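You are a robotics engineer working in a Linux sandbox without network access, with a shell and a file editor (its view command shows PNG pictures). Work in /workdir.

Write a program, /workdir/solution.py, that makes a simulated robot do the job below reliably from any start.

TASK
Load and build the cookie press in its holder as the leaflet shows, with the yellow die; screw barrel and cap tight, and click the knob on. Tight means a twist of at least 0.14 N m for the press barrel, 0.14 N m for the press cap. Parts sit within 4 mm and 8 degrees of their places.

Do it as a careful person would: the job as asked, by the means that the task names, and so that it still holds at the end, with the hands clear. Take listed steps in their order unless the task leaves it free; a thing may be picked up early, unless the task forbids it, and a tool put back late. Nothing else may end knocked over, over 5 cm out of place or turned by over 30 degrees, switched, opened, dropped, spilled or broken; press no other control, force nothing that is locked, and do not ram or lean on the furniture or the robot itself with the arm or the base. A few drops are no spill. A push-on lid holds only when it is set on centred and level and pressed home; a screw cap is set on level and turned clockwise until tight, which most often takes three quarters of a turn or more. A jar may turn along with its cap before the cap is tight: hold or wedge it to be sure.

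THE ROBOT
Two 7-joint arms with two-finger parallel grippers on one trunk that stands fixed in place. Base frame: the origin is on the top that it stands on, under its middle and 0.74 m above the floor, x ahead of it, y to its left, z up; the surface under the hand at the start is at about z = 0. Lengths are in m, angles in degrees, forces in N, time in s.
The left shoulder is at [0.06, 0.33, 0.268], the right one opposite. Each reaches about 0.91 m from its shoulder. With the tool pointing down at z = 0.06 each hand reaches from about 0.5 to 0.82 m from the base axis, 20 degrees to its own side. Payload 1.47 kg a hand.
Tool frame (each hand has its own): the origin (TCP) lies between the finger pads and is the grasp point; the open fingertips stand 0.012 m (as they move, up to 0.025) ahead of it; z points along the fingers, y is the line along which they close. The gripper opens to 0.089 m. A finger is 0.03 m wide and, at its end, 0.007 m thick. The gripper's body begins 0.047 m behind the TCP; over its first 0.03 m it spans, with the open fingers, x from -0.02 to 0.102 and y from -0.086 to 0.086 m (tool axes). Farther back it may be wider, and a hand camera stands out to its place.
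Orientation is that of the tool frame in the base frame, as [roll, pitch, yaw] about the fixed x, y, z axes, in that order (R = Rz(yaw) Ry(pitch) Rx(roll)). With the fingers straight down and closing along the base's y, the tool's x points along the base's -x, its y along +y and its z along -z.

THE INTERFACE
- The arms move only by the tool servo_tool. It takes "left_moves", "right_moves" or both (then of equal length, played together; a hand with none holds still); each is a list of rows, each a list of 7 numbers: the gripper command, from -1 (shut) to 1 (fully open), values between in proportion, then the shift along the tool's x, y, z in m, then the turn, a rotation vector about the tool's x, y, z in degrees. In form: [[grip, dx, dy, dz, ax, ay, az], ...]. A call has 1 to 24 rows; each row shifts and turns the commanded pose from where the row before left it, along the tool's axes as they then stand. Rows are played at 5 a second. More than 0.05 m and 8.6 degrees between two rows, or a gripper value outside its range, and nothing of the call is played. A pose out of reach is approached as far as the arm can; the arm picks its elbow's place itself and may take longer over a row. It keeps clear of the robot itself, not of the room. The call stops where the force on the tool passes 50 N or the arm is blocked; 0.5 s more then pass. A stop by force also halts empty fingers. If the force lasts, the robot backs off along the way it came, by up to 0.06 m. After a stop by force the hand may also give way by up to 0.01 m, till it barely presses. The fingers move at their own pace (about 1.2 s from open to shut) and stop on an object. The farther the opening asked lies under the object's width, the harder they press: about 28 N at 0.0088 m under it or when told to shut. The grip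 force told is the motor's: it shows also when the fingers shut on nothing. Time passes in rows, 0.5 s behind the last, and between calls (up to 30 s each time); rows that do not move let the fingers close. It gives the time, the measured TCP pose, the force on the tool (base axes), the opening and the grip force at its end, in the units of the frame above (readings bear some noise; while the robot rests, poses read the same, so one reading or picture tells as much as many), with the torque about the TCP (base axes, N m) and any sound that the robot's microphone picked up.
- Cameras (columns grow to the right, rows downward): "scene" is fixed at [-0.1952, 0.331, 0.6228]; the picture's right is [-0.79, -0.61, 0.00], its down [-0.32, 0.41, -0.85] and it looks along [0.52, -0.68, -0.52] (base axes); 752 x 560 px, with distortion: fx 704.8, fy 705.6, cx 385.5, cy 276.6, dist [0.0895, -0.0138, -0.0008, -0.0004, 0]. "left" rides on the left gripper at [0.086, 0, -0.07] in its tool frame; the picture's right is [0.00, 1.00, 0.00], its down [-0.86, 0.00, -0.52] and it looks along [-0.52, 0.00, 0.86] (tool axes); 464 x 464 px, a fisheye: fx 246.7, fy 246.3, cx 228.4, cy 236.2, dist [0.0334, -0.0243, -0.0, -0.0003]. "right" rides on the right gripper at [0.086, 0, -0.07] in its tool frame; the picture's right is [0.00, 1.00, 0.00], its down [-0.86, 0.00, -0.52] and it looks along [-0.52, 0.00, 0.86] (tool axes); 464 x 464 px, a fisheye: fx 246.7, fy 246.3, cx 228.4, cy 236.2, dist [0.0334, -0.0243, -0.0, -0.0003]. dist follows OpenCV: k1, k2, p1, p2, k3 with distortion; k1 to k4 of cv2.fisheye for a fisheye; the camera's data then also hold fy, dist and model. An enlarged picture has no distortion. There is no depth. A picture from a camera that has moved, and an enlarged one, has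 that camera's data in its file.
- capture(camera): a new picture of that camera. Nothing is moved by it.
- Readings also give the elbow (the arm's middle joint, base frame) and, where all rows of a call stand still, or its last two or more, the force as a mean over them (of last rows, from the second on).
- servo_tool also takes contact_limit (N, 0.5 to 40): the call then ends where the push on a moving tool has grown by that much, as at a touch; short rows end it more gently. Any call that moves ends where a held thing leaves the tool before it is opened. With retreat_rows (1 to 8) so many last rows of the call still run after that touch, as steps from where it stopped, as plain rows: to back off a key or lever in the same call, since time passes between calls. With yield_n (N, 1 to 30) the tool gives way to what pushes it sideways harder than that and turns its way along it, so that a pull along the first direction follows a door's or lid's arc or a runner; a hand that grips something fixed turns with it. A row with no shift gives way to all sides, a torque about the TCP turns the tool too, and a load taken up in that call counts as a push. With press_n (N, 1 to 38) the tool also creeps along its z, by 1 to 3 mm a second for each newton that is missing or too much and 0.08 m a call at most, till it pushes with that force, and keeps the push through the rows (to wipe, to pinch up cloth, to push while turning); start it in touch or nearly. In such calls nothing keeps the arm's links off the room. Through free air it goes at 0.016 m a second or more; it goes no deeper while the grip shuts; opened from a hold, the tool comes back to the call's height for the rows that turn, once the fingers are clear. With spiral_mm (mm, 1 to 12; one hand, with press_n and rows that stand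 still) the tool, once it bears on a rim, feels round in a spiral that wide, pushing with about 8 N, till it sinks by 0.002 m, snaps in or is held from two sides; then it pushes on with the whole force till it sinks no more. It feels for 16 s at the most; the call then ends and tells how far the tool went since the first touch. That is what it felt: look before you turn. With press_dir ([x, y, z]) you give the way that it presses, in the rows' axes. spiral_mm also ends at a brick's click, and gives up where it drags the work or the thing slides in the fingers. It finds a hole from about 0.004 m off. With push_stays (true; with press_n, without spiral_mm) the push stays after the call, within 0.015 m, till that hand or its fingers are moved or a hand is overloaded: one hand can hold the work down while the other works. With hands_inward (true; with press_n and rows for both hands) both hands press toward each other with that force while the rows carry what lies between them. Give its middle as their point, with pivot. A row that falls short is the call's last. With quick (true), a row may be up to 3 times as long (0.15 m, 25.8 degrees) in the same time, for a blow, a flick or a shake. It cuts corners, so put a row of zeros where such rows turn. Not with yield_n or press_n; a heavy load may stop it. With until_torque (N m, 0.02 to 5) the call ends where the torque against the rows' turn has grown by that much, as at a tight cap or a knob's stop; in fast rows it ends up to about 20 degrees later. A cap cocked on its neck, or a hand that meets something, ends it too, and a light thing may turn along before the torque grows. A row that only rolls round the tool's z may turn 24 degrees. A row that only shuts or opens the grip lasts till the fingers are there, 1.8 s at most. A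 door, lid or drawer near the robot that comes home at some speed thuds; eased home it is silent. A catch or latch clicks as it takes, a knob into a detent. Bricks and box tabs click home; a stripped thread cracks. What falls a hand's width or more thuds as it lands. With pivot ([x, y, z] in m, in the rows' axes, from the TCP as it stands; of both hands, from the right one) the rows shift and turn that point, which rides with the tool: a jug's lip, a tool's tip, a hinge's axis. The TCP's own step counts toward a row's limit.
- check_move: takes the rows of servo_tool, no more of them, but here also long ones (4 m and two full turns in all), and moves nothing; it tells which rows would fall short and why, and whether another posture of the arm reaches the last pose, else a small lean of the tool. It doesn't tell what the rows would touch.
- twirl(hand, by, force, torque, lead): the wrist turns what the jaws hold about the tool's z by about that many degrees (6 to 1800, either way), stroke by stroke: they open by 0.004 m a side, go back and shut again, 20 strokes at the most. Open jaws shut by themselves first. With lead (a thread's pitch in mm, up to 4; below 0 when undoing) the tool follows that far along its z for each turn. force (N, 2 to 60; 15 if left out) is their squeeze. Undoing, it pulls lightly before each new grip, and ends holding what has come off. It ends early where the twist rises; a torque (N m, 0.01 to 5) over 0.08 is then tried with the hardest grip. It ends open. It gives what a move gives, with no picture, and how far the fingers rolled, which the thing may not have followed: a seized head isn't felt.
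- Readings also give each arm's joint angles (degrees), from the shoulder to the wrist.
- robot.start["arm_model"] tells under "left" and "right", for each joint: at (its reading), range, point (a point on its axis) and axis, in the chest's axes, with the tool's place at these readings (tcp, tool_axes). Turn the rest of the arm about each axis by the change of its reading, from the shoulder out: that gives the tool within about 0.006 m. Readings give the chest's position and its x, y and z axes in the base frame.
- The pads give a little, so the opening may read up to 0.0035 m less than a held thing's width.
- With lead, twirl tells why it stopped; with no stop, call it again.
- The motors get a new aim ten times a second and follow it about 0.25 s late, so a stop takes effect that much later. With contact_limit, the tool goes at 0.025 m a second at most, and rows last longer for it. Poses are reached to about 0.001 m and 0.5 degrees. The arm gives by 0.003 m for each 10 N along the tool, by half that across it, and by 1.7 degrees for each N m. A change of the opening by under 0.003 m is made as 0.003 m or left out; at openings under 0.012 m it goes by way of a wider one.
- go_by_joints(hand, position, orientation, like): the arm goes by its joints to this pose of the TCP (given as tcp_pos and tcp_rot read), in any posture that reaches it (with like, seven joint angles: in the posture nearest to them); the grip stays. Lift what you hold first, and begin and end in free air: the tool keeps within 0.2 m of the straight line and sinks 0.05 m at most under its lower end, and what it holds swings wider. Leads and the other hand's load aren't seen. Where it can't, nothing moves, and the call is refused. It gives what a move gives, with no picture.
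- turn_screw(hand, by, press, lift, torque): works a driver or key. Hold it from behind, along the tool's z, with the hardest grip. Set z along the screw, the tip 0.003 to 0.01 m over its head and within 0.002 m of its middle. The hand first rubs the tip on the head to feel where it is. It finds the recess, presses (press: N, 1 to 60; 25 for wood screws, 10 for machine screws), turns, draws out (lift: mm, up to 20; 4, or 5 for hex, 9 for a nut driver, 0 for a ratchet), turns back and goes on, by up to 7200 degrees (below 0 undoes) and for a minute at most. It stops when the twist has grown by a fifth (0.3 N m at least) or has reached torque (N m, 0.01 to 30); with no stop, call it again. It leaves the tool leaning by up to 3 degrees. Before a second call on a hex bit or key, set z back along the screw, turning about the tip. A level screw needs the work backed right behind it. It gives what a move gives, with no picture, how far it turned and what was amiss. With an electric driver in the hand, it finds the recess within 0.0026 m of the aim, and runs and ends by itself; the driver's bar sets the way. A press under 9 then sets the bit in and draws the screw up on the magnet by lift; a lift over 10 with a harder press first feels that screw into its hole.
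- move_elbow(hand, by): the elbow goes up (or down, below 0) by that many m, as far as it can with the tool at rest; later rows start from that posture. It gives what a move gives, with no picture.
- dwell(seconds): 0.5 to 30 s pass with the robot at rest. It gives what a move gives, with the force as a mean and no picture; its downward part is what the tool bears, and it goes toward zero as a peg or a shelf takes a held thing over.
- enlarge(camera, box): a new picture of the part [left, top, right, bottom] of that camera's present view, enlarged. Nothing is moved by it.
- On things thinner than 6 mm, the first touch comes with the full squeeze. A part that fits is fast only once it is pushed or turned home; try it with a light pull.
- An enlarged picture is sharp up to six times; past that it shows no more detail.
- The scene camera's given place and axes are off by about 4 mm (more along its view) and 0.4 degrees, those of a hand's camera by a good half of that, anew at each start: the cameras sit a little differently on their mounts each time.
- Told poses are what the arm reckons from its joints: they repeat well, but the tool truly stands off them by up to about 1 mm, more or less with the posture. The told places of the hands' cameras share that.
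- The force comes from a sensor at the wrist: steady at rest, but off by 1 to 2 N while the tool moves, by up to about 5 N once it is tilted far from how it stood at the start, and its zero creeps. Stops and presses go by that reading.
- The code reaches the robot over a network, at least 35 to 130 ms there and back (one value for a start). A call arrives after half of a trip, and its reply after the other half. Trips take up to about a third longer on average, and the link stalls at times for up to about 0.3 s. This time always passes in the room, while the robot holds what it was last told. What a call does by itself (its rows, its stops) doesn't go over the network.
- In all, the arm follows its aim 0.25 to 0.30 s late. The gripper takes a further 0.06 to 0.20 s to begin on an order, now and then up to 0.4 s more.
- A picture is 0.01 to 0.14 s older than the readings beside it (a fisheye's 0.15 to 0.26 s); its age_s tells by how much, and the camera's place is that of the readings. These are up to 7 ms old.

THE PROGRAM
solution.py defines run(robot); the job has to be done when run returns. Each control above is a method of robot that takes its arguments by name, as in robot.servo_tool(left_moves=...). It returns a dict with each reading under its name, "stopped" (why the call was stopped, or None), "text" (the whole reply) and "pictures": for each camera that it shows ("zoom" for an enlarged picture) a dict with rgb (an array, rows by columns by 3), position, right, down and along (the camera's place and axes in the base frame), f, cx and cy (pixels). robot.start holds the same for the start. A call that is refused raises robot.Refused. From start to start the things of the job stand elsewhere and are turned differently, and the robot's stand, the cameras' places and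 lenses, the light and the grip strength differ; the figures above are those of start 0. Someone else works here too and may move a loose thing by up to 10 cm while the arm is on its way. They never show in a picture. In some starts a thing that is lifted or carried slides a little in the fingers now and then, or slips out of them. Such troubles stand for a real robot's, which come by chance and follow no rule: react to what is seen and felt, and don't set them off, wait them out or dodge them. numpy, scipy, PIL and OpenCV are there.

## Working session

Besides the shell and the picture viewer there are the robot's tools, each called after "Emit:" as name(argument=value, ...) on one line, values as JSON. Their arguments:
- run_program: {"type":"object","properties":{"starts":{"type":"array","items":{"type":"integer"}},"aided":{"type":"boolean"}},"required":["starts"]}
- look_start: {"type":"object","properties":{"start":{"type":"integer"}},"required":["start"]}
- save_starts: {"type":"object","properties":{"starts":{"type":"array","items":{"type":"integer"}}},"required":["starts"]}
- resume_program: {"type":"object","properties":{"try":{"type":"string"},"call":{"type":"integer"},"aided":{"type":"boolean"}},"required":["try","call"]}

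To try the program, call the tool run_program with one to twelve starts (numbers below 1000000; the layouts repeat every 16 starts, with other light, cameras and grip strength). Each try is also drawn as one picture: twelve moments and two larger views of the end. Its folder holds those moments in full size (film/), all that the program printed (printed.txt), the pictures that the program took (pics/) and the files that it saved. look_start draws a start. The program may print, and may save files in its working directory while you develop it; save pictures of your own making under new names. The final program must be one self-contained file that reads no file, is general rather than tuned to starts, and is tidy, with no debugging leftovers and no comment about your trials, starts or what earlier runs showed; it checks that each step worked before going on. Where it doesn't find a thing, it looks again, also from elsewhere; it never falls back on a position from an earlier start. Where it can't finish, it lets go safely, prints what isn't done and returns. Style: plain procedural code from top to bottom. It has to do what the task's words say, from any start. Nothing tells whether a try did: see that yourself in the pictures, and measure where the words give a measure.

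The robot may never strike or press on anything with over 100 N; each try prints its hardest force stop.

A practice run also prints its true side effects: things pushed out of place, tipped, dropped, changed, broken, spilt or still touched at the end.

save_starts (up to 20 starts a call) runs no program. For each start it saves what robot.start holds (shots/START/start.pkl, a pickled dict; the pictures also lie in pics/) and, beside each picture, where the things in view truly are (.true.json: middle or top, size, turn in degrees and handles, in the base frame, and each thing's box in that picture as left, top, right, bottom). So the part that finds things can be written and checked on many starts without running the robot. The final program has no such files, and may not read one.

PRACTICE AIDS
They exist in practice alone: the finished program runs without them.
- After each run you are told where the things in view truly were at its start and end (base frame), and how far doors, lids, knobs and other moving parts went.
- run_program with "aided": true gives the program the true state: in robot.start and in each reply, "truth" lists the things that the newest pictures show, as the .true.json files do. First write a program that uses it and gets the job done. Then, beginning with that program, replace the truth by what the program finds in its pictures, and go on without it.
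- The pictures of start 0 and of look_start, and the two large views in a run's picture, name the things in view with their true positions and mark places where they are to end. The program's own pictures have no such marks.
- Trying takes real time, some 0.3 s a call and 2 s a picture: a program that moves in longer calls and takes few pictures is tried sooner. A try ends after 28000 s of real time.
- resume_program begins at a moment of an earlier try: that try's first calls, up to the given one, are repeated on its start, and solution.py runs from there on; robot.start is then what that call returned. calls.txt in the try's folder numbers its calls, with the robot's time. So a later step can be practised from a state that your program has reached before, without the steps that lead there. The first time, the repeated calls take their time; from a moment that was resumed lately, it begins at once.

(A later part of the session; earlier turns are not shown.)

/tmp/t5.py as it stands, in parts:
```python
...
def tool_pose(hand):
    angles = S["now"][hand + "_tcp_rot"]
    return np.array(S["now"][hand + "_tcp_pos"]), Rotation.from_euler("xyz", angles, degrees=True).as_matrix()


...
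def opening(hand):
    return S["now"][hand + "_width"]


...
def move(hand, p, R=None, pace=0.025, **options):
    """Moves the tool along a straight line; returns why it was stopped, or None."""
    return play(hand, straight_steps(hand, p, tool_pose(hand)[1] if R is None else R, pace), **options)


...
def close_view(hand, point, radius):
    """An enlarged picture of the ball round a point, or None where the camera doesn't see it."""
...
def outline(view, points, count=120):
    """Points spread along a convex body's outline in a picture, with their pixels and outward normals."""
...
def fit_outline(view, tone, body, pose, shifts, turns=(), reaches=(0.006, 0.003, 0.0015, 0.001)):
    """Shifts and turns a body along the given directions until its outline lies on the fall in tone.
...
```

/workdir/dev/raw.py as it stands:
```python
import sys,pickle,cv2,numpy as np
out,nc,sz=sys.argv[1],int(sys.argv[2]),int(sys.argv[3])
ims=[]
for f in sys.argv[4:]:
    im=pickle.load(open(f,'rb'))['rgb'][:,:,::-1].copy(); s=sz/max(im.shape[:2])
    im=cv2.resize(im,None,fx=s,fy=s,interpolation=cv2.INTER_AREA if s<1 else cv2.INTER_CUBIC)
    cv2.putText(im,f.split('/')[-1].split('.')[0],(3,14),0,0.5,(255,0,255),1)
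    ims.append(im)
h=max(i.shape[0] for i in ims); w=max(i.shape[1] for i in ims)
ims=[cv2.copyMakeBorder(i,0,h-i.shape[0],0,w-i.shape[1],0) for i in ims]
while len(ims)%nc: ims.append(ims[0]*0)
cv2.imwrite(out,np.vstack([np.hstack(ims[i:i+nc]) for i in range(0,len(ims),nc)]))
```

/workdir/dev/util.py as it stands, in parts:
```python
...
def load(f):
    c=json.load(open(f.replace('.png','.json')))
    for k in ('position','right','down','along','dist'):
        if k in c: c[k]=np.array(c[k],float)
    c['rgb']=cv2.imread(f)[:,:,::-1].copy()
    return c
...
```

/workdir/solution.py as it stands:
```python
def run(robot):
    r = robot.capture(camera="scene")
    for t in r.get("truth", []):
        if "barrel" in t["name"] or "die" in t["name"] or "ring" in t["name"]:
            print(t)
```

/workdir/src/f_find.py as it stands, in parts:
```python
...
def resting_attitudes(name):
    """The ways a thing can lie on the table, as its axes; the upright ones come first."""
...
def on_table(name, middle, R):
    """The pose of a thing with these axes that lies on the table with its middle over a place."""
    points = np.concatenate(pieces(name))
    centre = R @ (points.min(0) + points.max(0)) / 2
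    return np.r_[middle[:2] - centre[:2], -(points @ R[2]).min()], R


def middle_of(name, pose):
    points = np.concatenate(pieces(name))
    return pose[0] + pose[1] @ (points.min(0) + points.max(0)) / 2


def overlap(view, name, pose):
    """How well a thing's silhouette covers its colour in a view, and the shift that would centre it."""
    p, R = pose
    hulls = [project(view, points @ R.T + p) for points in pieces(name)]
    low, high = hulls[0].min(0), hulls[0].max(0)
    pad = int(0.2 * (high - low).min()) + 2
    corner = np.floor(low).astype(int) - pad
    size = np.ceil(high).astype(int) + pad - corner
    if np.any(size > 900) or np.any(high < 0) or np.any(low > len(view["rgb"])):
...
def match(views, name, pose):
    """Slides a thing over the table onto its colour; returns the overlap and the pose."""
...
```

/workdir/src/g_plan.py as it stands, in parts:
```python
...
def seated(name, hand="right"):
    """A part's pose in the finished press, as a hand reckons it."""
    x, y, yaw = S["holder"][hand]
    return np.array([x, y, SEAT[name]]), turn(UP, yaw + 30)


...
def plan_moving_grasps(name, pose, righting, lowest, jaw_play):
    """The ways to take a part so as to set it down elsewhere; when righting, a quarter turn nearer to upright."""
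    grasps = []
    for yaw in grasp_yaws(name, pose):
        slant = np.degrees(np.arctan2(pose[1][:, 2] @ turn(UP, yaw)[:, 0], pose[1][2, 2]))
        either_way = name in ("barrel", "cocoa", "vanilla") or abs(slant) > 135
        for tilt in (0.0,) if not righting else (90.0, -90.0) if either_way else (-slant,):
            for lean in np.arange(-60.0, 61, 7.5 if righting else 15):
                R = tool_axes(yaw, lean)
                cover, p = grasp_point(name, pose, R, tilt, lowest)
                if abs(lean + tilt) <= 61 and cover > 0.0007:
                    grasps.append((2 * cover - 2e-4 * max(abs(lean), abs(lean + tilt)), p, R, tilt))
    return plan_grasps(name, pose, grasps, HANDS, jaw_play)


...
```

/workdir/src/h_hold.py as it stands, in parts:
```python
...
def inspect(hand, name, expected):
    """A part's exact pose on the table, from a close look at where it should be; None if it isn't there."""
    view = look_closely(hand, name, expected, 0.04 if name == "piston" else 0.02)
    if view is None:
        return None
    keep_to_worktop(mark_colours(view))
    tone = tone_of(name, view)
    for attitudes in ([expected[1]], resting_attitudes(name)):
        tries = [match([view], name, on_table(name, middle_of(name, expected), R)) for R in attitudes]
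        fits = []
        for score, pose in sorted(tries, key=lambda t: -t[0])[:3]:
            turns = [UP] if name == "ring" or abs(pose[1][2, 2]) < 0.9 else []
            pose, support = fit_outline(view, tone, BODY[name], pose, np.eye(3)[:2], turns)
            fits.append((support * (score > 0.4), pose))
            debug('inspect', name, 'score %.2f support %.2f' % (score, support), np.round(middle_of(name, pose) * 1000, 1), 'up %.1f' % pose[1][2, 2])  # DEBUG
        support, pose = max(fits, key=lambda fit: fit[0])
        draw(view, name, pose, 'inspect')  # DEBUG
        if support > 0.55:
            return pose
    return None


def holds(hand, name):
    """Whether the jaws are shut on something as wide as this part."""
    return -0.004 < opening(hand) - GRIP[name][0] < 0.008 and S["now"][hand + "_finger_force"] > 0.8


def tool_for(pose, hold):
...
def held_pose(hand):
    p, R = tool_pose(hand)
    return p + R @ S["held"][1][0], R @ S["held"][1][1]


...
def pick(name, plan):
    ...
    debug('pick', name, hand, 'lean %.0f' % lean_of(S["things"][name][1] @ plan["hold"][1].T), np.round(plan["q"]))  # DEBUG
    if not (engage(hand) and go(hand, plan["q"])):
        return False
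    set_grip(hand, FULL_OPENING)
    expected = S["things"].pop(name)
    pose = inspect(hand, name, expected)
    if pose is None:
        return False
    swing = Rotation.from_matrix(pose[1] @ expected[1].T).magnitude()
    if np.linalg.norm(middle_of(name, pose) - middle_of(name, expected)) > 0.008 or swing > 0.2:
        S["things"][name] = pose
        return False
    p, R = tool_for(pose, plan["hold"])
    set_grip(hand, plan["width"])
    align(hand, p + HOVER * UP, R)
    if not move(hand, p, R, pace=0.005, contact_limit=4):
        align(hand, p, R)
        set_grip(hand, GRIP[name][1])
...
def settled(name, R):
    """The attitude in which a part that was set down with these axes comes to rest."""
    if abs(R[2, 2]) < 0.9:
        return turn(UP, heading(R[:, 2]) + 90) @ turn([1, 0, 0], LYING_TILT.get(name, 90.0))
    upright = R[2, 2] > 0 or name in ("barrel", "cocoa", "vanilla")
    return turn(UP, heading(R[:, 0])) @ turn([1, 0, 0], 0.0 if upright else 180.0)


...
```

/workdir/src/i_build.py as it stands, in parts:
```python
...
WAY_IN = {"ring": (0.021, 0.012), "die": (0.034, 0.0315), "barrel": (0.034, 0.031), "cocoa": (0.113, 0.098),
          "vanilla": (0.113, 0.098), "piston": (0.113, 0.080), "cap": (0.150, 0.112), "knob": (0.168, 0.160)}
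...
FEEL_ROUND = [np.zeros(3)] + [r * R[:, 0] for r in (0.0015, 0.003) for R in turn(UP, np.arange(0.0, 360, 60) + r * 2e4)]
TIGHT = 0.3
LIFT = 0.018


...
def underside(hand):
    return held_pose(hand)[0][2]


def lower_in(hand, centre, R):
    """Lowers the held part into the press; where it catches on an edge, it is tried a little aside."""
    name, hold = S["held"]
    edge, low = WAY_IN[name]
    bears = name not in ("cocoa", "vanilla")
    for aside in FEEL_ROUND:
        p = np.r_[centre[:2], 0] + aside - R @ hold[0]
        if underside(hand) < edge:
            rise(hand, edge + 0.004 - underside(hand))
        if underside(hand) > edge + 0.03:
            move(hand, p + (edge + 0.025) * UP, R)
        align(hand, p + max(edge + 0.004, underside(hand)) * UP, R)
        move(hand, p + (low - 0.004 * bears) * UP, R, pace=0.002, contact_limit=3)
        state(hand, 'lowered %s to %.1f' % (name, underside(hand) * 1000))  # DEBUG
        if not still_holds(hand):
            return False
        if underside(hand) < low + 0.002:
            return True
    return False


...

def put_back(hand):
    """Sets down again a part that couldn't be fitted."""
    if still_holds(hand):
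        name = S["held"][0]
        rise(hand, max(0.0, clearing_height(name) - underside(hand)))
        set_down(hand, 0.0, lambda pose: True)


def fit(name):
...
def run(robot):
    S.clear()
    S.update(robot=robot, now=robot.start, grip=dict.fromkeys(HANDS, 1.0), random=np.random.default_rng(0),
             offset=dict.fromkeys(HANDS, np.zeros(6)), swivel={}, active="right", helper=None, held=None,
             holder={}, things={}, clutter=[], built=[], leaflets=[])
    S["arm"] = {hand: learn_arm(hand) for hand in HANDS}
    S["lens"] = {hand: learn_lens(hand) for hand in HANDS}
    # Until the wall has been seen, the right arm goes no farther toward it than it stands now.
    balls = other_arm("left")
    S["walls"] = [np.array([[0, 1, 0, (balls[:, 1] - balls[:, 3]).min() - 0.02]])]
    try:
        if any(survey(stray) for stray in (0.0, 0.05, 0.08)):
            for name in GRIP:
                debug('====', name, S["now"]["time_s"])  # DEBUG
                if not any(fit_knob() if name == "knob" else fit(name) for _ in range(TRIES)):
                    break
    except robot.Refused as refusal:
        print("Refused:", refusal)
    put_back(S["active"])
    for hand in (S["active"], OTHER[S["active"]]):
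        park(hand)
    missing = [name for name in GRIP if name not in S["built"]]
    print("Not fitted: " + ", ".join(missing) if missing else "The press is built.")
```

Emit:
resume_program(try="017_start0", call=302, aided=true)

```text
start 0: the program ran to its end; ended at 463 s after 1 calls; force stops 0; side effects: cp barrel is still touched; picture: runs/018_start0/film.png
truly, at the start (base frame, m): press ring middle [0.185, -0.293, 0.011], turned -126.0 degrees; press die middle [0.368, -0.064, 0.004], turned 123.0 degrees; cocoa dough middle [0.19, -0.15, 0.014], turned -85.0 degrees; vanilla dough middle [0.412, -0.24, 0.014], turned -43.0 degrees; press piston middle [0.399, -0.316, 0.035], turned -55.0 degrees; press barrel middle [0.457, 0.0, 0.022], turned 82.0 degrees; press cap middle [0.436, -0.16, 0.008], turned 4.0 degrees; press knob middle [0.142, -0.44, 0.012], turned -118.0 degrees; press die middle [0.343, 0.01, 0.004], turned -90.0 degrees; press die middle [0.258, 0.01, 0.004], turned -90.0 degrees; leaflet middle [0.625, -0.188, 0.133], turned -90.0 degrees; round mould cup middle [0.408, 0.145, 0.015], turned -90.0 degrees; hexagon mould cup middle [0.328, 0.145, 0.015], turned -106.0 degrees; square mould cup middle [0.248, 0.153, 0.015], turned -98.0 degrees; mould button middle [0.438, 0.23, 0.008], turned -90.0 degrees; mould button middle [0.243, 0.212, 0.008], turned -90.0 degrees
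truly, at the end (base frame, m): press ring middle [0.328, -0.19, 0.023], turned -91.0 degrees; press die middle [0.328, -0.189, 0.02], turned -136.0 degrees; cocoa dough middle [0.19, -0.15, 0.014], turned -85.0 degrees; vanilla dough middle [0.412, -0.24, 0.014], turned -43.0 degrees; press piston middle [0.399, -0.316, 0.035], turned -55.0 degrees; press barrel middle [0.329, -0.19, 0.07], turned 43.0 degrees; press cap middle [0.436, -0.16, 0.008], turned 4.0 degrees; press knob middle [0.142, -0.44, 0.012], turned -118.0 degrees; press die middle [0.343, 0.01, 0.004], turned -90.0 degrees; press die middle [0.258, 0.01, 0.004], turned -90.0 degrees; leaflet middle [0.625, -0.188, 0.133], turned -90.0 degrees; hexagon mould cup middle [0.328, 0.145, 0.015], turned -106.0 degrees; round mould cup middle [0.408, 0.145, 0.015], turned -90.0 degrees; square mould cup middle [0.248, 0.153, 0.015], turned -98.0 degrees; mould button middle [0.243, 0.212, 0.008], turned -90.0 degrees; mould button middle [0.438, 0.23, 0.008], turned -90.0 degrees
{'name': 'press ring', 'centre': [0.328, -0.19, 0.023], 'size': [0.062, 0.054, 0.022], 'yaw': -91.0, 'tilt': 0, 'foot_top_z': [0.012, 0.034]}
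{'name': 'press die', 'centre': [0.328, -0.189, 0.02], 'size': [0.04, 0.04, 0.008], 'yaw': -136.0, 'tilt': 180, 'foot_top_z': [0.016, 0.024]}
{'name': 'press barrel', 'centre': [0.329, -0.19, 0.07], 'size': [0.045, 0.045, 0.088], 'yaw': 43.0, 'tilt': 180, 'foot_top_z': [0.026, 0.114]}
{'name': 'press die', 'centre': [0.343, 0.01, 0.004], 'size': [0.04, 0.04, 0.008], 'yaw': -90.0, 'tilt': 0, 'foot_top_z': [0.0, 0.008]}
{'name': 'press die', 'centre': [0.258, 0.01, 0.004], 'size': [0.04, 0.04, 0.008], 'yaw': -90.0, 'tilt': 0, 'foot_top_z': [0.0, 0.008]}
```

```bash
cd /workdir && python3 dev/raw.py v/a.png 3 500 runs/017_start0/d{090_inspect,131_inspect,145_hold,156_place}_die.pkl runs/017_start9/d{105_hold,116_place}_die.pkl
```

```text
(no output)
```

View /workdir/v/a.png

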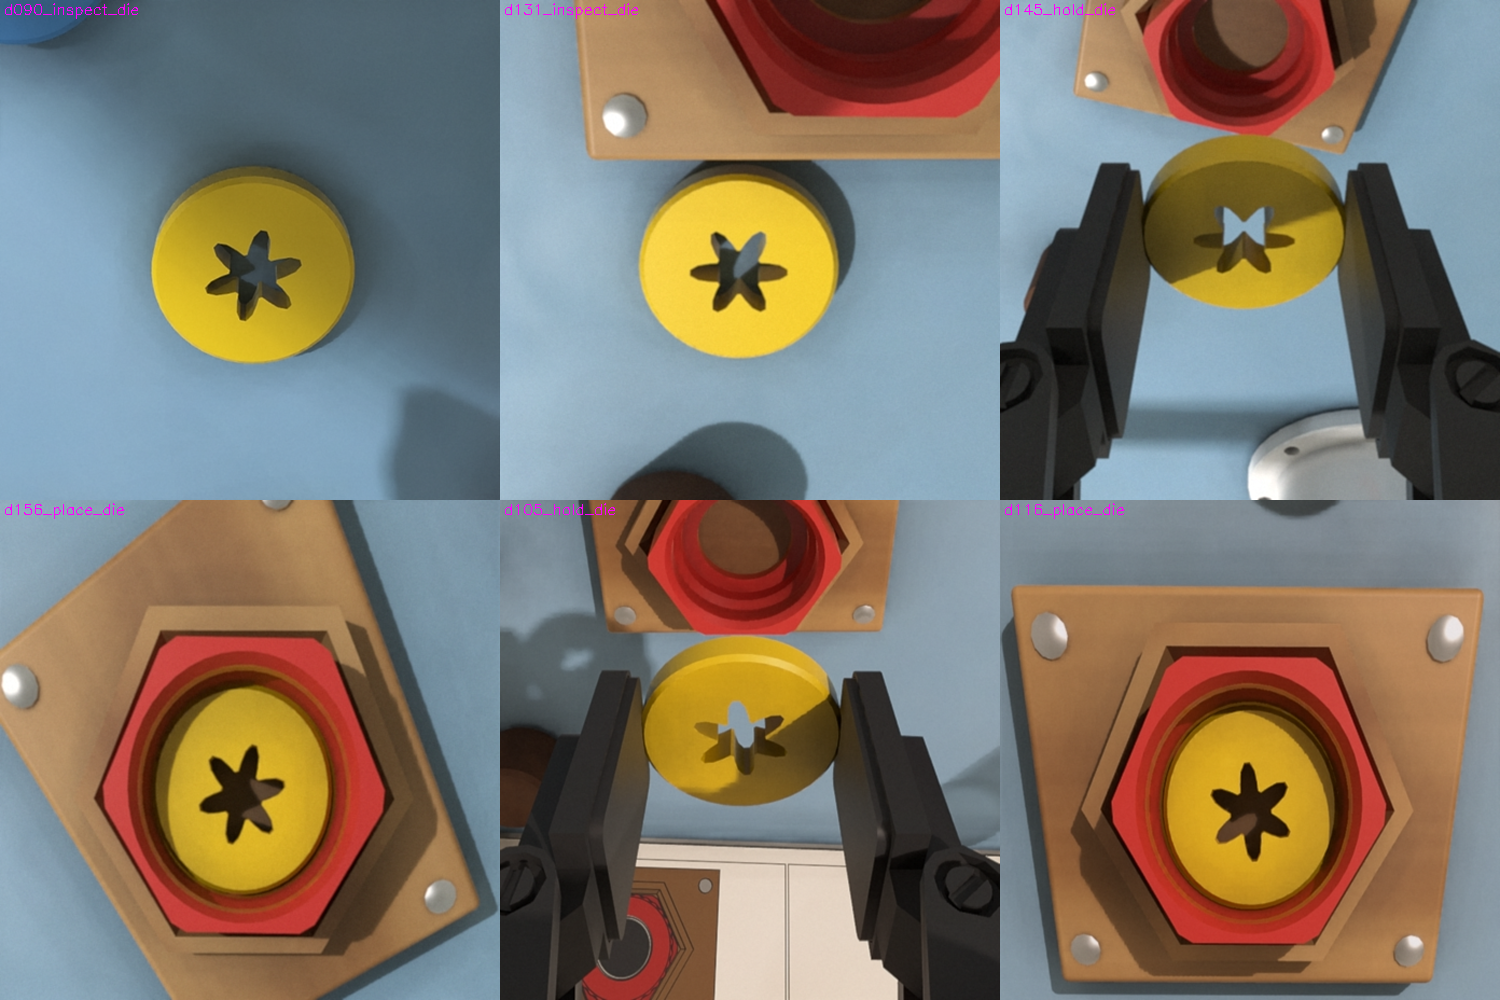

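```bash
cd /workdir && python3 dev/raw.py v/a.png 3 520 runs/017_start0/d{225,253,282}_inspect_barrel.pkl runs/017_start9/d{119,147,176}_inspect_barrel.pkl; python3 - <<'E'
import json,glob
for i in range(16):
    for cam in ['scene','left','right']:
        T=[t for t in json.load(open(f'/workdir/shots/{i}/pics/000_{cam}.true.json'))['things'] if 'barrel' in t['name']]
        if T: print(i,T[0]); break
E
```

```text
0 {'name': 'press barrel', 'centre': [0.457, 0.0, 0.022], 'size': [0.045, 0.045, 0.088], 'yaw': 82.0, 'tilt': 90, 'foot_top_z': [0.0, 0.045], 'box': [76, 379, 165, 447]}
1 {'name': 'press barrel', 'centre': [0.464, -0.187, 0.022], 'size': [0.045, 0.045, 0.088], 'yaw': -6.0, 'tilt': 90, 'foot_top_z': [0.0, 0.045], 'box': [252, 303, 320, 362]}
2 {'name': 'press barrel', 'centre': [0.417, -0.182, 0.022], 'size': [0.045, 0.045, 0.088], 'yaw': 83.0, 'tilt': 90, 'foot_top_z': [0.0, 0.045], 'box': [218, 317, 273, 366]}
3 {'name': 'press barrel', 'centre': [0.439, -0.35, 0.022], 'size': [0.045, 0.045, 0.088], 'yaw': -164.0, 'tilt': 90, 'foot_top_z': [0.0, 0.045], 'box': [260, 275, 328, 318]}
4 {'name': 'press barrel', 'centre': [0.424, 0.078, 0.022], 'size': [0.045, 0.045, 0.088], 'yaw': 172.0, 'tilt': 90, 'foot_top_z': [0.0, 0.045], 'box': [82, 365, 140, 434]}
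5 {'name': 'press barrel', 'centre': [0.301, -0.072, 0.022], 'size': [0.045, 0.045, 0.088], 'yaw': 72.0, 'tilt': 90, 'foot_top_z': [0.0, 0.045], 'box': [263, 361, 347, 420]}
6 {'name': 'press barrel', 'centre': [0.393, -0.225, 0.022], 'size': [0.045, 0.045, 0.088], 'yaw': -149.0, 'tilt': 90, 'foot_top_z': [0.0, 0.045], 'box': [245, 248, 307, 286]}
7 {'name': 'press barrel', 'centre': [0.246, -0.18, 0.022], 'size': [0.045, 0.045, 0.088], 'yaw': 63.0, 'tilt': 90, 'foot_top_z': [0.0, 0.045], 'box': [346, 295, 408, 347]}
8 {'name': 'press barrel', 'centre': [0.34, 0.064, 0.022], 'size': [0.045, 0.045, 0.088], 'yaw': 100.0, 'tilt': 90, 'foot_top_z': [0.0, 0.045], 'box': [109, 434, 181, 517]}
9 {'name': 'press barrel', 'centre': [0.433, -0.04, 0.044], 'size': [0.045, 0.045, 0.088], 'yaw': -90.0, 'tilt': 0, 'foot_top_z': [0.0, 0.088], 'box': [263, 309, 303, 370]}
10 {'name': 'press barrel', 'centre': [0.341, 0.042, 0.022], 'size': [0.045, 0.045, 0.088], 'yaw': -24.0, 'tilt': 90, 'foot_top_z': [0.0, 0.045], 'box': [270, 197, 297, 242]}
11 {'name': 'press barrel', 'centre': [0.387, 0.01, 0.022], 'size': [0.045, 0.045, 0.088], 'yaw': 158.0, 'tilt': 90, 'foot_top_z': [0.0, 0.045], 'box': [221, 350, 280, 430]}
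12 {'name': 'press barrel', 'centre': [0.424, -0.29, 0.022], 'size': [0.045, 0.045, 0.088], 'yaw': -109.0, 'tilt': 90, 'foot_top_z': [0.0, 0.045], 'box': [328, 223, 397, 274]}
13 {'name': 'press barrel', 'centre': [0.447, -0.216, 0.022], 'size': [0.045, 0.045, 0.088], 'yaw': 6.0, 'tilt': 90, 'foot_top_z': [0.0, 0.045], 'box': [329, 168, 377, 223]}
14 {'name': 'press barrel', 'centre': [0.342, -0.09, 0.022], 'size': [0.045, 0.045, 0.088], 'yaw': 93.0, 'tilt': 90, 'foot_top_z': [0.0, 0.045], 'box': [239, 329, 318, 393]}
15 {'name': 'press barrel', 'centre': [0.471, 0.009, 0.022], 'size': [0.045, 0.045, 0.088], 'yaw': 93.0, 'tilt': 90, 'foot_top_z': [0.0, 0.045], 'box': [86, 324, 168, 391]}
```

View /workdir/v/a.png

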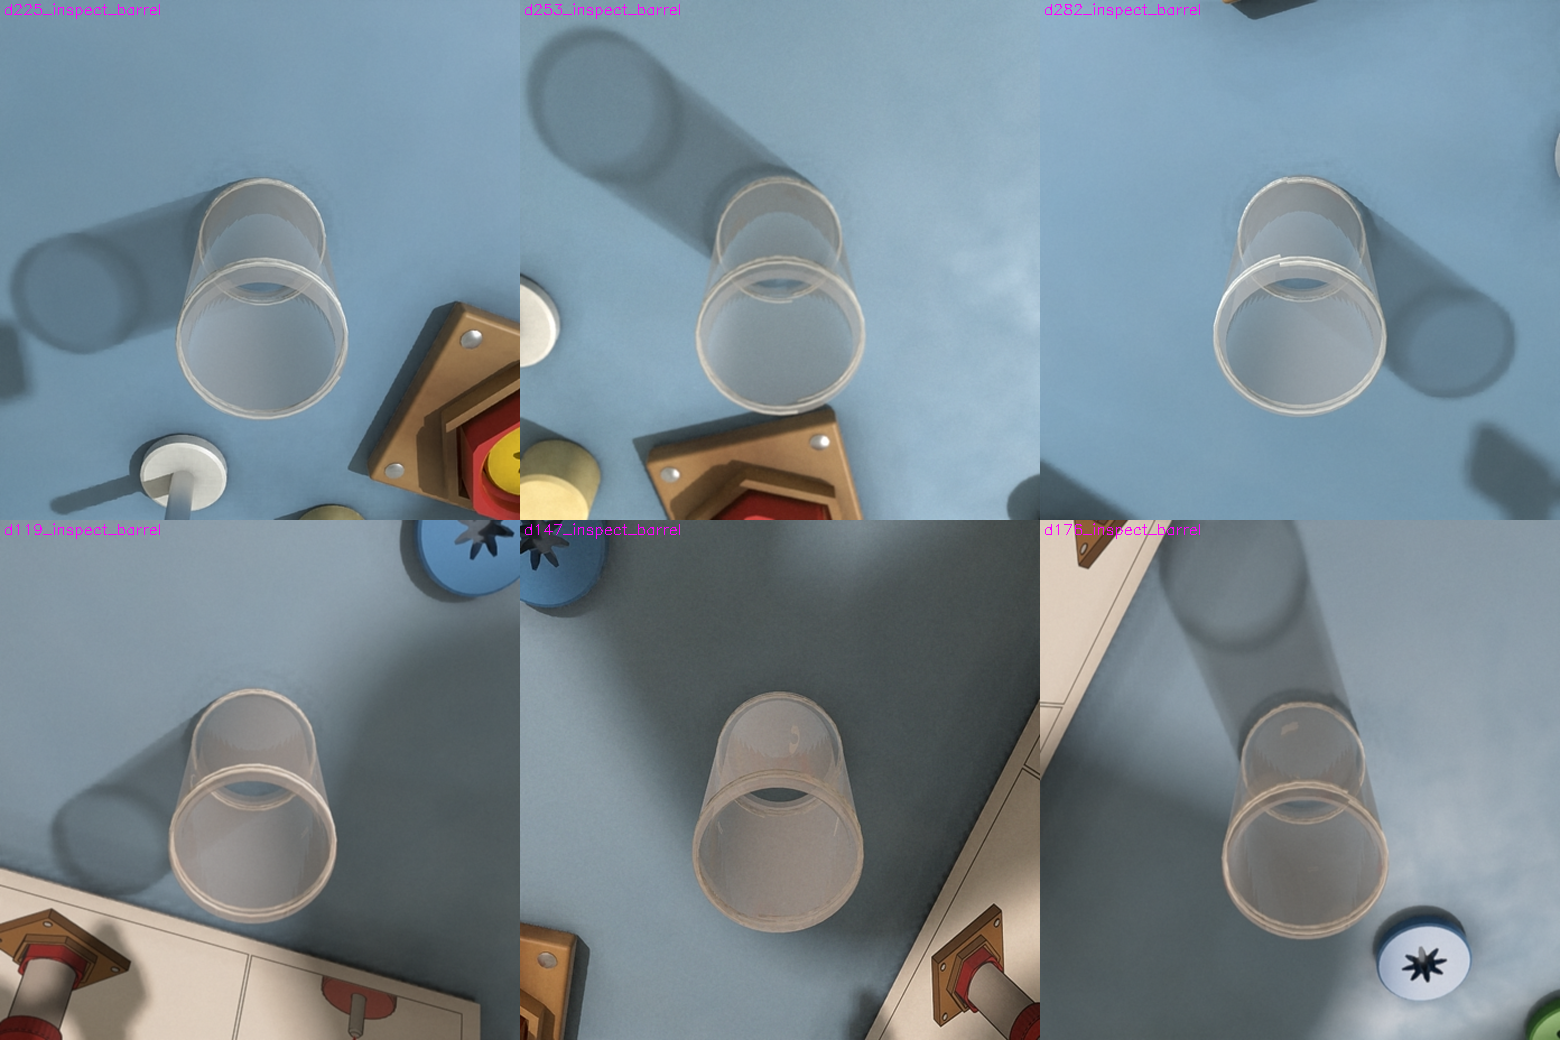

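```bash
cd /workdir && cat > src/z_debug.py <<'E'


import pickle
RESUME = None
np.set_printoptions(precision=4, suppress=True, linewidth=200)
NAMES = {'cocoa': 'cocoa dough', 'vanilla': 'vanilla dough'}


def debug(*a):
    print('[%d]' % S.get('calls', 0), *a)


def state(h, tag=''):
    r = S['now']
    debug(tag, h[0], r[h + '_tcp_pos'], 'yaw', r[h + '_tcp_rot'][2], 'F', r[h + '_wrist_force'], 'Tz', r[h + '_torque'][2], 'w', r[h + '_width'], r[h + '_finger_force'], (r['stopped'] or '')[:40], r.get('heard') or '')


def true_of(name, near):
    things = [t for t in S.get('truth') or [] if t['name'] == NAMES.get(name, 'press ' + name)]
    return min(things, key=lambda t: np.linalg.norm(np.array(t['centre']) - near)) if things else None


def draw(view, name, pose, tag):
    im = view['rgb'][:, :, ::-1].copy()
    im[view['clear'] == 0] = im[view['clear'] == 0] * 0.8 + np.array([0, 40, 0])
    _, px, _ = outline(view, BODY[name] @ pose[1].T + pose[0])
    for u in px[::2]:
        cv2.circle(im, tuple(np.round(u * 8).astype(int)), 8, (0, 255, 0), -1, cv2.LINE_AA, 3)
    cv2.imwrite('d%03d_%s_%s.jpg' % (S.get('calls', 0), tag, name), im)
    t = true_of(name, middle_of(name, pose))
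    if t:
        extra = ''
        if tag == 'hold':
            extra = 'true slide %s' % np.round(tool_pose(view['hand'])[1].T @ (t['centre'] - middle_of(name, held_pose(view['hand']))) * 1000, 1)
        debug('   truth', tag, name, 'error', np.round((middle_of(name, pose) - t['centre']) * 1000, 1), 'tilt', t['tilt'], 'yaw', t['yaw'], extra)
    pickle.dump({'view': {k: v for k, v in view.items() if k in ('eye', 'axes', 'f', 'fy', 'cx', 'cy', 'model', 'dist', 'hand')}, 'clear': view['clear'] > 0.5, 'name': name, 'pose': pose, 'truth': t,
                 'tool': tool_pose(view['hand']), 'opening': opening(view['hand']), 'held': S['held'], 'table': S['table'], 'rgb': view['rgb']}, open('d%03d_%s_%s.pkl' % (S.get('calls', 0), tag, name), 'wb'))


def snap(hand, point):
    view = close_view(hand, point, 0.04)
    if view is not None:
        draw(view, 'cap', seated('cap', hand), 'snap')


_call, _fit, _fit_knob, _survey, _learn_arm, _learn_lens = call, fit, fit_knob, survey, learn_arm, learn_lens


def call(control, **arguments):
    S['calls'] = S.get('calls', 0) + 1
    reply = _call(control, **arguments)
    if reply.get('truth'):
        S['truth'] = reply['truth']
    if reply.get('heard') and 'snap' not in str(reply.get('heard')):
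        debug('HEARD', reply['heard'])
    if reply.get('stopped') and 'as much as was asked' not in reply['stopped']:
        debug('STOPPED', control, reply['stopped'][:200])
    return reply


def checkpoint(name):
    keep = {k: v for k, v in S.items() if k not in ('robot', 'ranked')}
    keep['now'] = {k: v for k, v in S['now'].items() if k != 'pictures'}
    pickle.dump(keep, open('s%03d_%s.pkl' % (S['calls'], name), 'wb'))
    debug('====', name, S["now"]["time_s"])


def fit(name):
    if name in S['built']:
        return True
    checkpoint(name)
    return _fit(name)


def fit_knob():
    checkpoint('knob')
    return _fit_knob()


def saved():
    return pickle.load(open('/workdir/runs/' + RESUME, 'rb'))


def learn_arm(hand):
    if RESUME:
        S['now'] = saved()['now']
    return saved()['arm'][hand] if RESUME else _learn_arm(hand)


def learn_lens(hand):
    return saved()['lens'][hand] if RESUME else _learn_lens(hand)


def survey(stray):
    if RESUME:
        S.update(saved())
        return True
    return _survey(stray)
E
cat > dev/build.sh <<'E'
#!/bin/bash
# usage: dev/build.sh [run/state.pkl]
cd /workdir; cat src/*.py > solution.py
if [ -n "$1" ]; then sed -i "s#^RESUME = None#RESUME = '$1'#" solution.py; fi
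python3 -m py_compile solution.py && rm -rf __pycache__
E
chmod +x dev/build.sh
python3 - <<'E'
import re
p='/workdir/src/i_build.py'; s=open(p).read()
s=s.replace("""                debug('====', name, S["now"]["time_s"])  # DEBUG\n""","")
s=s.replace("TIGHT = 0.3\n","TIGHT = 0.3\nTRIES = 4\n")
s=s.replace("""        put_back(hand)
        return False
    done = name not in""","""        put_back(hand)
        return False
    if name == "barrel" and underside(hand) < WAY_IN[name][1] - 0.003:
        print("The barrel's thread doesn't take; turning it end for end")
        S["held"] = name, turned_over(name, S["held"][1])
        put_back(hand)
        return False
    done = name not in""")
s=s.replace("move(hand, p + (low - 0.004 * bears) * UP","move(hand, p + (low - 0.005 * bears) * UP")
open(p,'w').write(s)

p='/workdir/src/f_find.py'; s=open(p).read()
s=s.replace('''def overlap(view''','''def turned_over(name, pose):
    """A thing in the same place, end for end."""
    return pose[0] + pose[1][:, 2] * BODY[name][:, 2].max(), pose[1] * [1, -1, -1]


def overlap(view''')
open(p,'w').write(s)

p='/workdir/src/g_plan.py'; s=open(p).read()
s=s.replace('''either_way = name in ("barrel", "cocoa", "vanilla") or abs(slant) > 135''','''either_way = name in ("cocoa", "vanilla") or abs(slant) > 135''')
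open(p,'w').write(s)

p='/workdir/src/h_hold.py'; s=open(p).read()
s=s.replace('''upright = R[2, 2] > 0 or name in ("barrel", "cocoa", "vanilla")''','''upright = R[2, 2] > 0 or name in ("cocoa", "vanilla")''')
old=s[s.index("    for attitudes in ([expected[1]], resting_attitudes(name)):"):s.index("def holds(")]
new='''    fits = []
    for attitudes in ([expected[1]], resting_attitudes(name)):
        tries = [match([view], name, on_table(name, middle_of(name, expected), R)) for R in attitudes]
        for score, pose in sorted(tries, key=lambda t: -t[0])[:3]:
            turns = [UP] if name == "ring" or abs(pose[1][2, 2]) < 0.9 else []
            pose, support = fit_outline(view, tone, BODY[name], pose, np.eye(3)[:2], turns)
            fits.append((support * (score > 0.25), pose))
            debug('inspect', name, 'score %.2f support %.2f' % (score, support), np.round(middle_of(name, pose) * 1000, 1), 'up %.1f' % pose[1][2, 2])  # DEBUG
        support, pose = max(fits, key=lambda fit: fit[0])
        if support > 0.75:
            break
    draw(view, name, pose, 'inspect')  # DEBUG
    if name == "barrel" and pose[1][:, 2] @ expected[1][:, 2] < 0:
        pose = turned_over(name, pose)
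    return pose if support > 0.4 else None


'''
s=s.replace(old,new)
s=s.replace('''    swing = Rotation.from_matrix(pose[1] @ expected[1].T).magnitude()
''','''    if name != "ring" and abs(pose[1][2, 2]) > 0.9 and pose[1][:, 2] @ expected[1][:, 2] > 0.9:
        pose = pose[0], expected[1]
    swing = Rotation.from_matrix(pose[1] @ expected[1].T).magnitude()
''')
open(p,'w').write(s)
E
dev/build.sh
```

```text
(no output)
```

Emit:
run_program(starts=[9,2], aided=true)

```text
start 9: the program ran to its end; ended at 582 s after 386 calls; force stops 0; side effects: none; picture: runs/019_start9/film.png
truly, at the start (base frame, m): press ring middle [0.434, 0.063, 0.011], turned -131.0 degrees; press die middle [0.411, -0.203, 0.004], turned 7.0 degrees; cocoa dough middle [0.443, -0.288, 0.014], turned 126.0 degrees; vanilla dough middle [0.242, -0.164, 0.014], turned 93.0 degrees; press piston middle [0.295, -0.368, 0.035], turned -111.0 degrees; press barrel middle [0.433, -0.04, 0.044], turned -90.0 degrees; press cap middle [0.255, -0.092, 0.008], turned -177.0 degrees; press knob middle [0.339, -0.298, 0.012], turned -153.0 degrees; leaflet middle [0.603, -0.125, 0.133], turned -94.0 degrees; press die middle [0.343, 0.01, 0.004], turned -90.0 degrees; round mould cup middle [0.408, 0.145, 0.015], turned -90.0 degrees; press die middle [0.258, 0.01, 0.004], turned -90.0 degrees; hexagon mould cup middle [0.328, 0.145, 0.015], turned -106.0 degrees; mould button middle [0.438, 0.23, 0.008], turned -90.0 degrees; square mould cup middle [0.248, 0.153, 0.015], turned -98.0 degrees; mould button middle [0.243, 0.212, 0.008], turned -90.0 degrees
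truly, at the end (base frame, m): press ring middle [0.328, -0.19, 0.023], turned 88.0 degrees; press die middle [0.329, -0.189, 0.02], turned -173.0 degrees; cocoa dough middle [0.443, -0.288, 0.014], turned 126.0 degrees; vanilla dough middle [0.242, -0.164, 0.014], turned 93.0 degrees; press piston middle [0.295, -0.368, 0.035], turned -111.0 degrees; press barrel middle [0.328, -0.19, 0.069], turned 116.0 degrees; press cap middle [0.255, -0.092, 0.008], turned -177.0 degrees; press knob middle [0.339, -0.298, 0.012], turned -153.0 degrees; leaflet middle [0.622, 0.34, 0.133], turned -90.0 degrees; mould button middle [0.438, 0.23, 0.008], turned -90.0 degrees; mould spring middle [0.243, 0.33, 0.01], turned -90.0 degrees; mould button middle [0.243, 0.27, 0.008], turned -90.0 degrees; round mould cup middle [0.408, 0.145, 0.015], turned -90.0 degrees; hexagon mould cup middle [0.328, 0.145, 0.015], turned -106.0 degrees; mould button middle [0.243, 0.212, 0.008], turned -90.0 degrees; square stamp middle [0.408, 0.527, 0.032], turned -81.0 degrees
t64(1.0)], 'piston': [295.0, -368.0, 35.0, np.float64(1.0)], 'cocoa': [445.0, -289.0, 14.0, np.float64(1.0)], 'knob': [341.0, -299.0, 12.0, np.float64(1.0)]}
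Looking for the barrel
[210] things {'cap': [256.0, -93.0, 8.0, np.float64(1.0)], 'vanilla': [243.0, -164.0, 14.0, np.float64(1.0)], 'piston': [295.0, -369.0, 35.0, np.float64(1.0)], 'cocoa': [444.0, -290.0, 14.0, np.float64(1.0)], 'knob': [342.0, -300.0, 12.0, np.float64(1.0)]}
Looking for the barrel
[234] things {'cap': [256.0, -92.0, 8.0, np.float64(1.0)], 'vanilla': [242.0, -164.0, 14.0, np.float64(1.0)], 'piston': [295.0, -367.0, 35.0, np.float64(1.0)], 'cocoa': [444.0, -289.0, 14.0, np.float64(1.0)], 'knob': [342.0, -299.0, 12.0, np.float64(1.0)]}
[234] ==== barrel 351.1
Looking for the barrel
[259] things {'cap': [256.0, -92.0, 8.0, np.float64(1.0)], 'vanilla': [243.0, -164.0, 14.0, np.float64(1.0)], 'piston': [295.0, -368.0, 35.0, np.float64(1.0)], 'cocoa': [444.0, -289.0, 14.0, np.float64(1.0)], 'knob': [341.0, -299.0, 12.0, np.float64(1.0)]}
Looking for the barrel
[284] things {'cap': [256.0, -93.0, 8.0, np.float64(1.0)], 'vanilla': [243.0, -165.0, 14.0, np.float64(1.0)], 'piston': [295.0, -369.0, 35.0, np.float64(1.0)], 'cocoa': [444.0, -290.0, 14.0, np.float64(1.0)], 'knob': [341.0, -300.0, 12.0, np.float64(1.0)]}
Looking for the barrel
[309] things {'cap': [256.0, -92.0, 8.0, np.float64(1.0)], 'vanilla': [243.0, -164.0, 14.0, np.float64(1.0)], 'piston': [295.0, -368.0, 35.0, np.float64(1.0)], 'cocoa': [444.0, -290.0, 14.0, np.float64(1.0)], 'knob': [341.0, -300.0, 12.0, np.float64(1.0)]}
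[309] ==== barrel 464.3
Looking for the barrel
[334] things {'cap': [256.0, -93.0, 8.0, np.float64(1.0)], 'vanilla': [243.0, -165.0, 14.0, np.float64(1.0)], 'piston': [295.0, -369.0, 35.0, np.float64(1.0)], 'cocoa': [444.0, -290.0, 14.0, np.float64(1.0)], 'knob': [341.0, -300.0, 12.0, np.float64(1.0)]}
Looking for the barrel
[358] things {'cap': [256.0, -92.0, 8.0, np.float64(1.0)], 'vanilla': [242.0, -164.0, 14.0, np.float64(1.0)], 'piston': [295.0, -368.0, 35.0, np.float64(1.0)], 'cocoa': [444.0, -289.0, 14.0, np.float64(1.0)], 'knob': [341.0, -299.0, 12.0, np.float64(1.0)]}
Looking for the barrel
[384] things {'cap': [256.0, -92.0, 8.0, np.float64(1.0)], 'vanilla': [243.0, -165.0, 14.0, np.float64(1.0)], 'piston': [295.0, -368.0, 35.0, np.float64(1.0)], 'cocoa': [444.0, -290.0, 14.0, np.float64(1.0)], 'knob': [340.0, -300.0, 12.0, np.float64(1.0)]}
Not fitted: barrel, cocoa, vanilla, piston, cap, knob

start 2: the program ran to its end; ended at 815 s after 573 calls; force stops 0; side effects: none; picture: runs/019_start2/film.png
truly, at the start (base frame, m): press ring middle [0.16, -0.442, 0.011], turned -18.0 degrees; press die middle [0.283, -0.394, 0.004], turned 157.0 degrees; cocoa dough middle [0.43, -0.28, 0.014], turned -14.0 degrees; vanilla dough middle [0.359, -0.458, 0.014], turned 14.0 degrees; press piston middle [0.142, -0.259, 0.035], turned 35.0 degrees; press barrel middle [0.417, -0.182, 0.022], turned 83.0 degrees; press cap middle [0.389, -0.56, 0.008], turned 155.0 degrees; press knob middle [0.419, -0.378, 0.012], turned 19.0 degrees; round mould cup middle [0.408, 0.045, 0.015], turned -90.0 degrees; leaflet middle [0.614, -0.295, 0.133], turned -90.0 degrees; hexagon mould cup middle [0.328, 0.045, 0.015], turned -106.0 degrees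; press die middle [0.343, -0.09, 0.004], turned -90.0 degrees; square mould cup middle [0.248, 0.053, 0.015], turned -98.0 degrees; press die middle [0.258, -0.09, 0.004], turned -90.0 degrees; mould button middle [0.438, 0.13, 0.008], turned -90.0 degrees; mould button middle [0.243, 0.112, 0.008], turned -90.0 degrees
truly, at the end (base frame, m): press ring middle [0.328, -0.289, 0.023], turned 30.0 degrees; press die middle [0.328, -0.289, 0.02], turned 131.0 degrees; cocoa dough middle [0.43, -0.28, 0.014], turned -14.0 degrees; vanilla dough middle [0.359, -0.458, 0.014], turned 14.0 degrees; press piston middle [0.142, -0.259, 0.035], turned 35.0 degrees; press barrel middle [0.219, -0.211, 0.022], turned -69.0 degrees; press cap middle [0.389, -0.56, 0.008], turned 155.0 degrees; press knob middle [0.419, -0.378, 0.012], turned 19.0 degrees; square stamp middle [0.408, 0.427, 0.032], turned -81.0 degrees; round stamp middle [0.328, 0.435, 0.032], turned -90.0 degrees; leaflet middle [0.622, 0.24, 0.133], turned -90.0 degrees; hexagon stamp middle [0.248, 0.435, 0.032], turned -72.0 degrees; mould spring middle [0.243, 0.23, 0.01], turned -90.0 degrees; mould button middle [0.438, 0.13, 0.008], turned -90.0 degrees; mould button middle [0.243, 0.17, 0.008], turned -90.0 degrees; mould button middle [0.243, 0.112, 0.008], turned -90.0 degrees
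.209, 0.0367] yaw -160.0 F [-0.1, 0.2, 0.0] Tz 0.02 w 0.0447 23.9 stopped in row 15 (left hand): the force 
[523] pick barrel left lean -0 [ 48.  25.  29. 102. -15.  57. -77.]
[526] inspect barrel score 0.96 support 0.73 [ 220.5 -208.8   22.2] up 0.0
[526] inspect barrel score 0.91 support 0.72 [ 220.5 -208.8   22.2] up 0.0
[526] inspect barrel score 0.83 support 0.83 [ 220.6 -209.1   22.2] up 0.0
[526] inspect barrel score 0.70 support 0.73 [ 220.5 -208.8   22.2] up 0.0
[526]    truth inspect barrel error [-0.4 -0.1  0.2] tilt 90 yaw -70.0 
[526] pick barrel left lean -0 [ 48.  25.  29. 102. -15.  57. -77.]
[529] inspect barrel score 0.97 support 0.79 [ 220.8 -208.9   22.2] up -0.0
[529]    truth inspect barrel error [-0.2  0.1  0.2] tilt 90 yaw -70.0 
[540] gripped l [0.2208, -0.2096, 0.036] yaw -160.0 F [-0.1, 0.1, 0.0] Tz 0.01 w 0.0447 24.5  
[543] hold barrel slid [ 0.26 -0.   -0.45] turned -0.0 support 0.65
[543]    truth hold barrel error [0.2 0.1 0.8] tilt 90 yaw -70.0 true slide [ 0.5 -0.   0.4]
[545] set down 0.2 l [0.2205, -0.2096, 0.0359] yaw -160.1 F [-0.2, -0.2, 0.2] Tz 0.01 w 0.0447 24.4 stopped in row 15 (left hand): the force 
[547] pick barrel left lean -0 [ 48.  25.  29. 102. -15.  57. -77.]
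[550] inspect barrel score 0.96 support 0.73 [ 220.6 -209.7   22.2] up 0.0
[550] inspect barrel score 0.90 support 0.72 [ 220.6 -209.7   22.2] up 0.0
[550] inspect barrel score 0.83 support 0.76 [ 220.6 -209.7   22.2] up 0.0
[550] inspect barrel score 0.70 support 0.71 [ 220.7 -209.7   22.2] up 0.0
[550]    truth inspect barrel error [-0.4  0.3  0.2] tilt 90 yaw -70.0 
[550] pick barrel left lean 0 [ 48.  25.  29. 102. -15.  57. -77.]
[553] inspect barrel score 0.96 support 0.72 [ 220.6 -209.7   22.2] up -0.0
[553] inspect barrel score 0.91 support 0.70 [ 220.6 -209.7   22.2] up 0.0
[553] inspect barrel score 0.83 support 0.82 [ 220.7 -209.8   22.2] up 0.0
[553] inspect barrel score 0.70 support 0.73 [ 220.7 -209.7   22.2] up 0.0
[553]    truth inspect barrel error [-0.3  0.2  0.2] tilt 90 yaw -70.0 
[564] gripped l [0.2216, -0.2098, 0.0356] yaw -159.5 F [-0.4, 0.0, -0.2] Tz 0.01 w 0.0452 24.6  
[567] hold barrel slid [ 1.62 -0.   -1.76] turned -0.1 support 0.67
[567]    truth hold barrel error [-0.3  0.   1.5] tilt 90 yaw -70.0 true slide [ 1.4 -0.1 -0.3]
[569] set down -0.1 l [0.2201, -0.2108, 0.0356] yaw -159.6 F [-0.2, -0.3, 0.1] Tz 0.01 w 0.0452 24.5 stopped in row 14 (left hand): the force 
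Not fitted: barrel, cocoa, vanilla, piston, cap, knob
```

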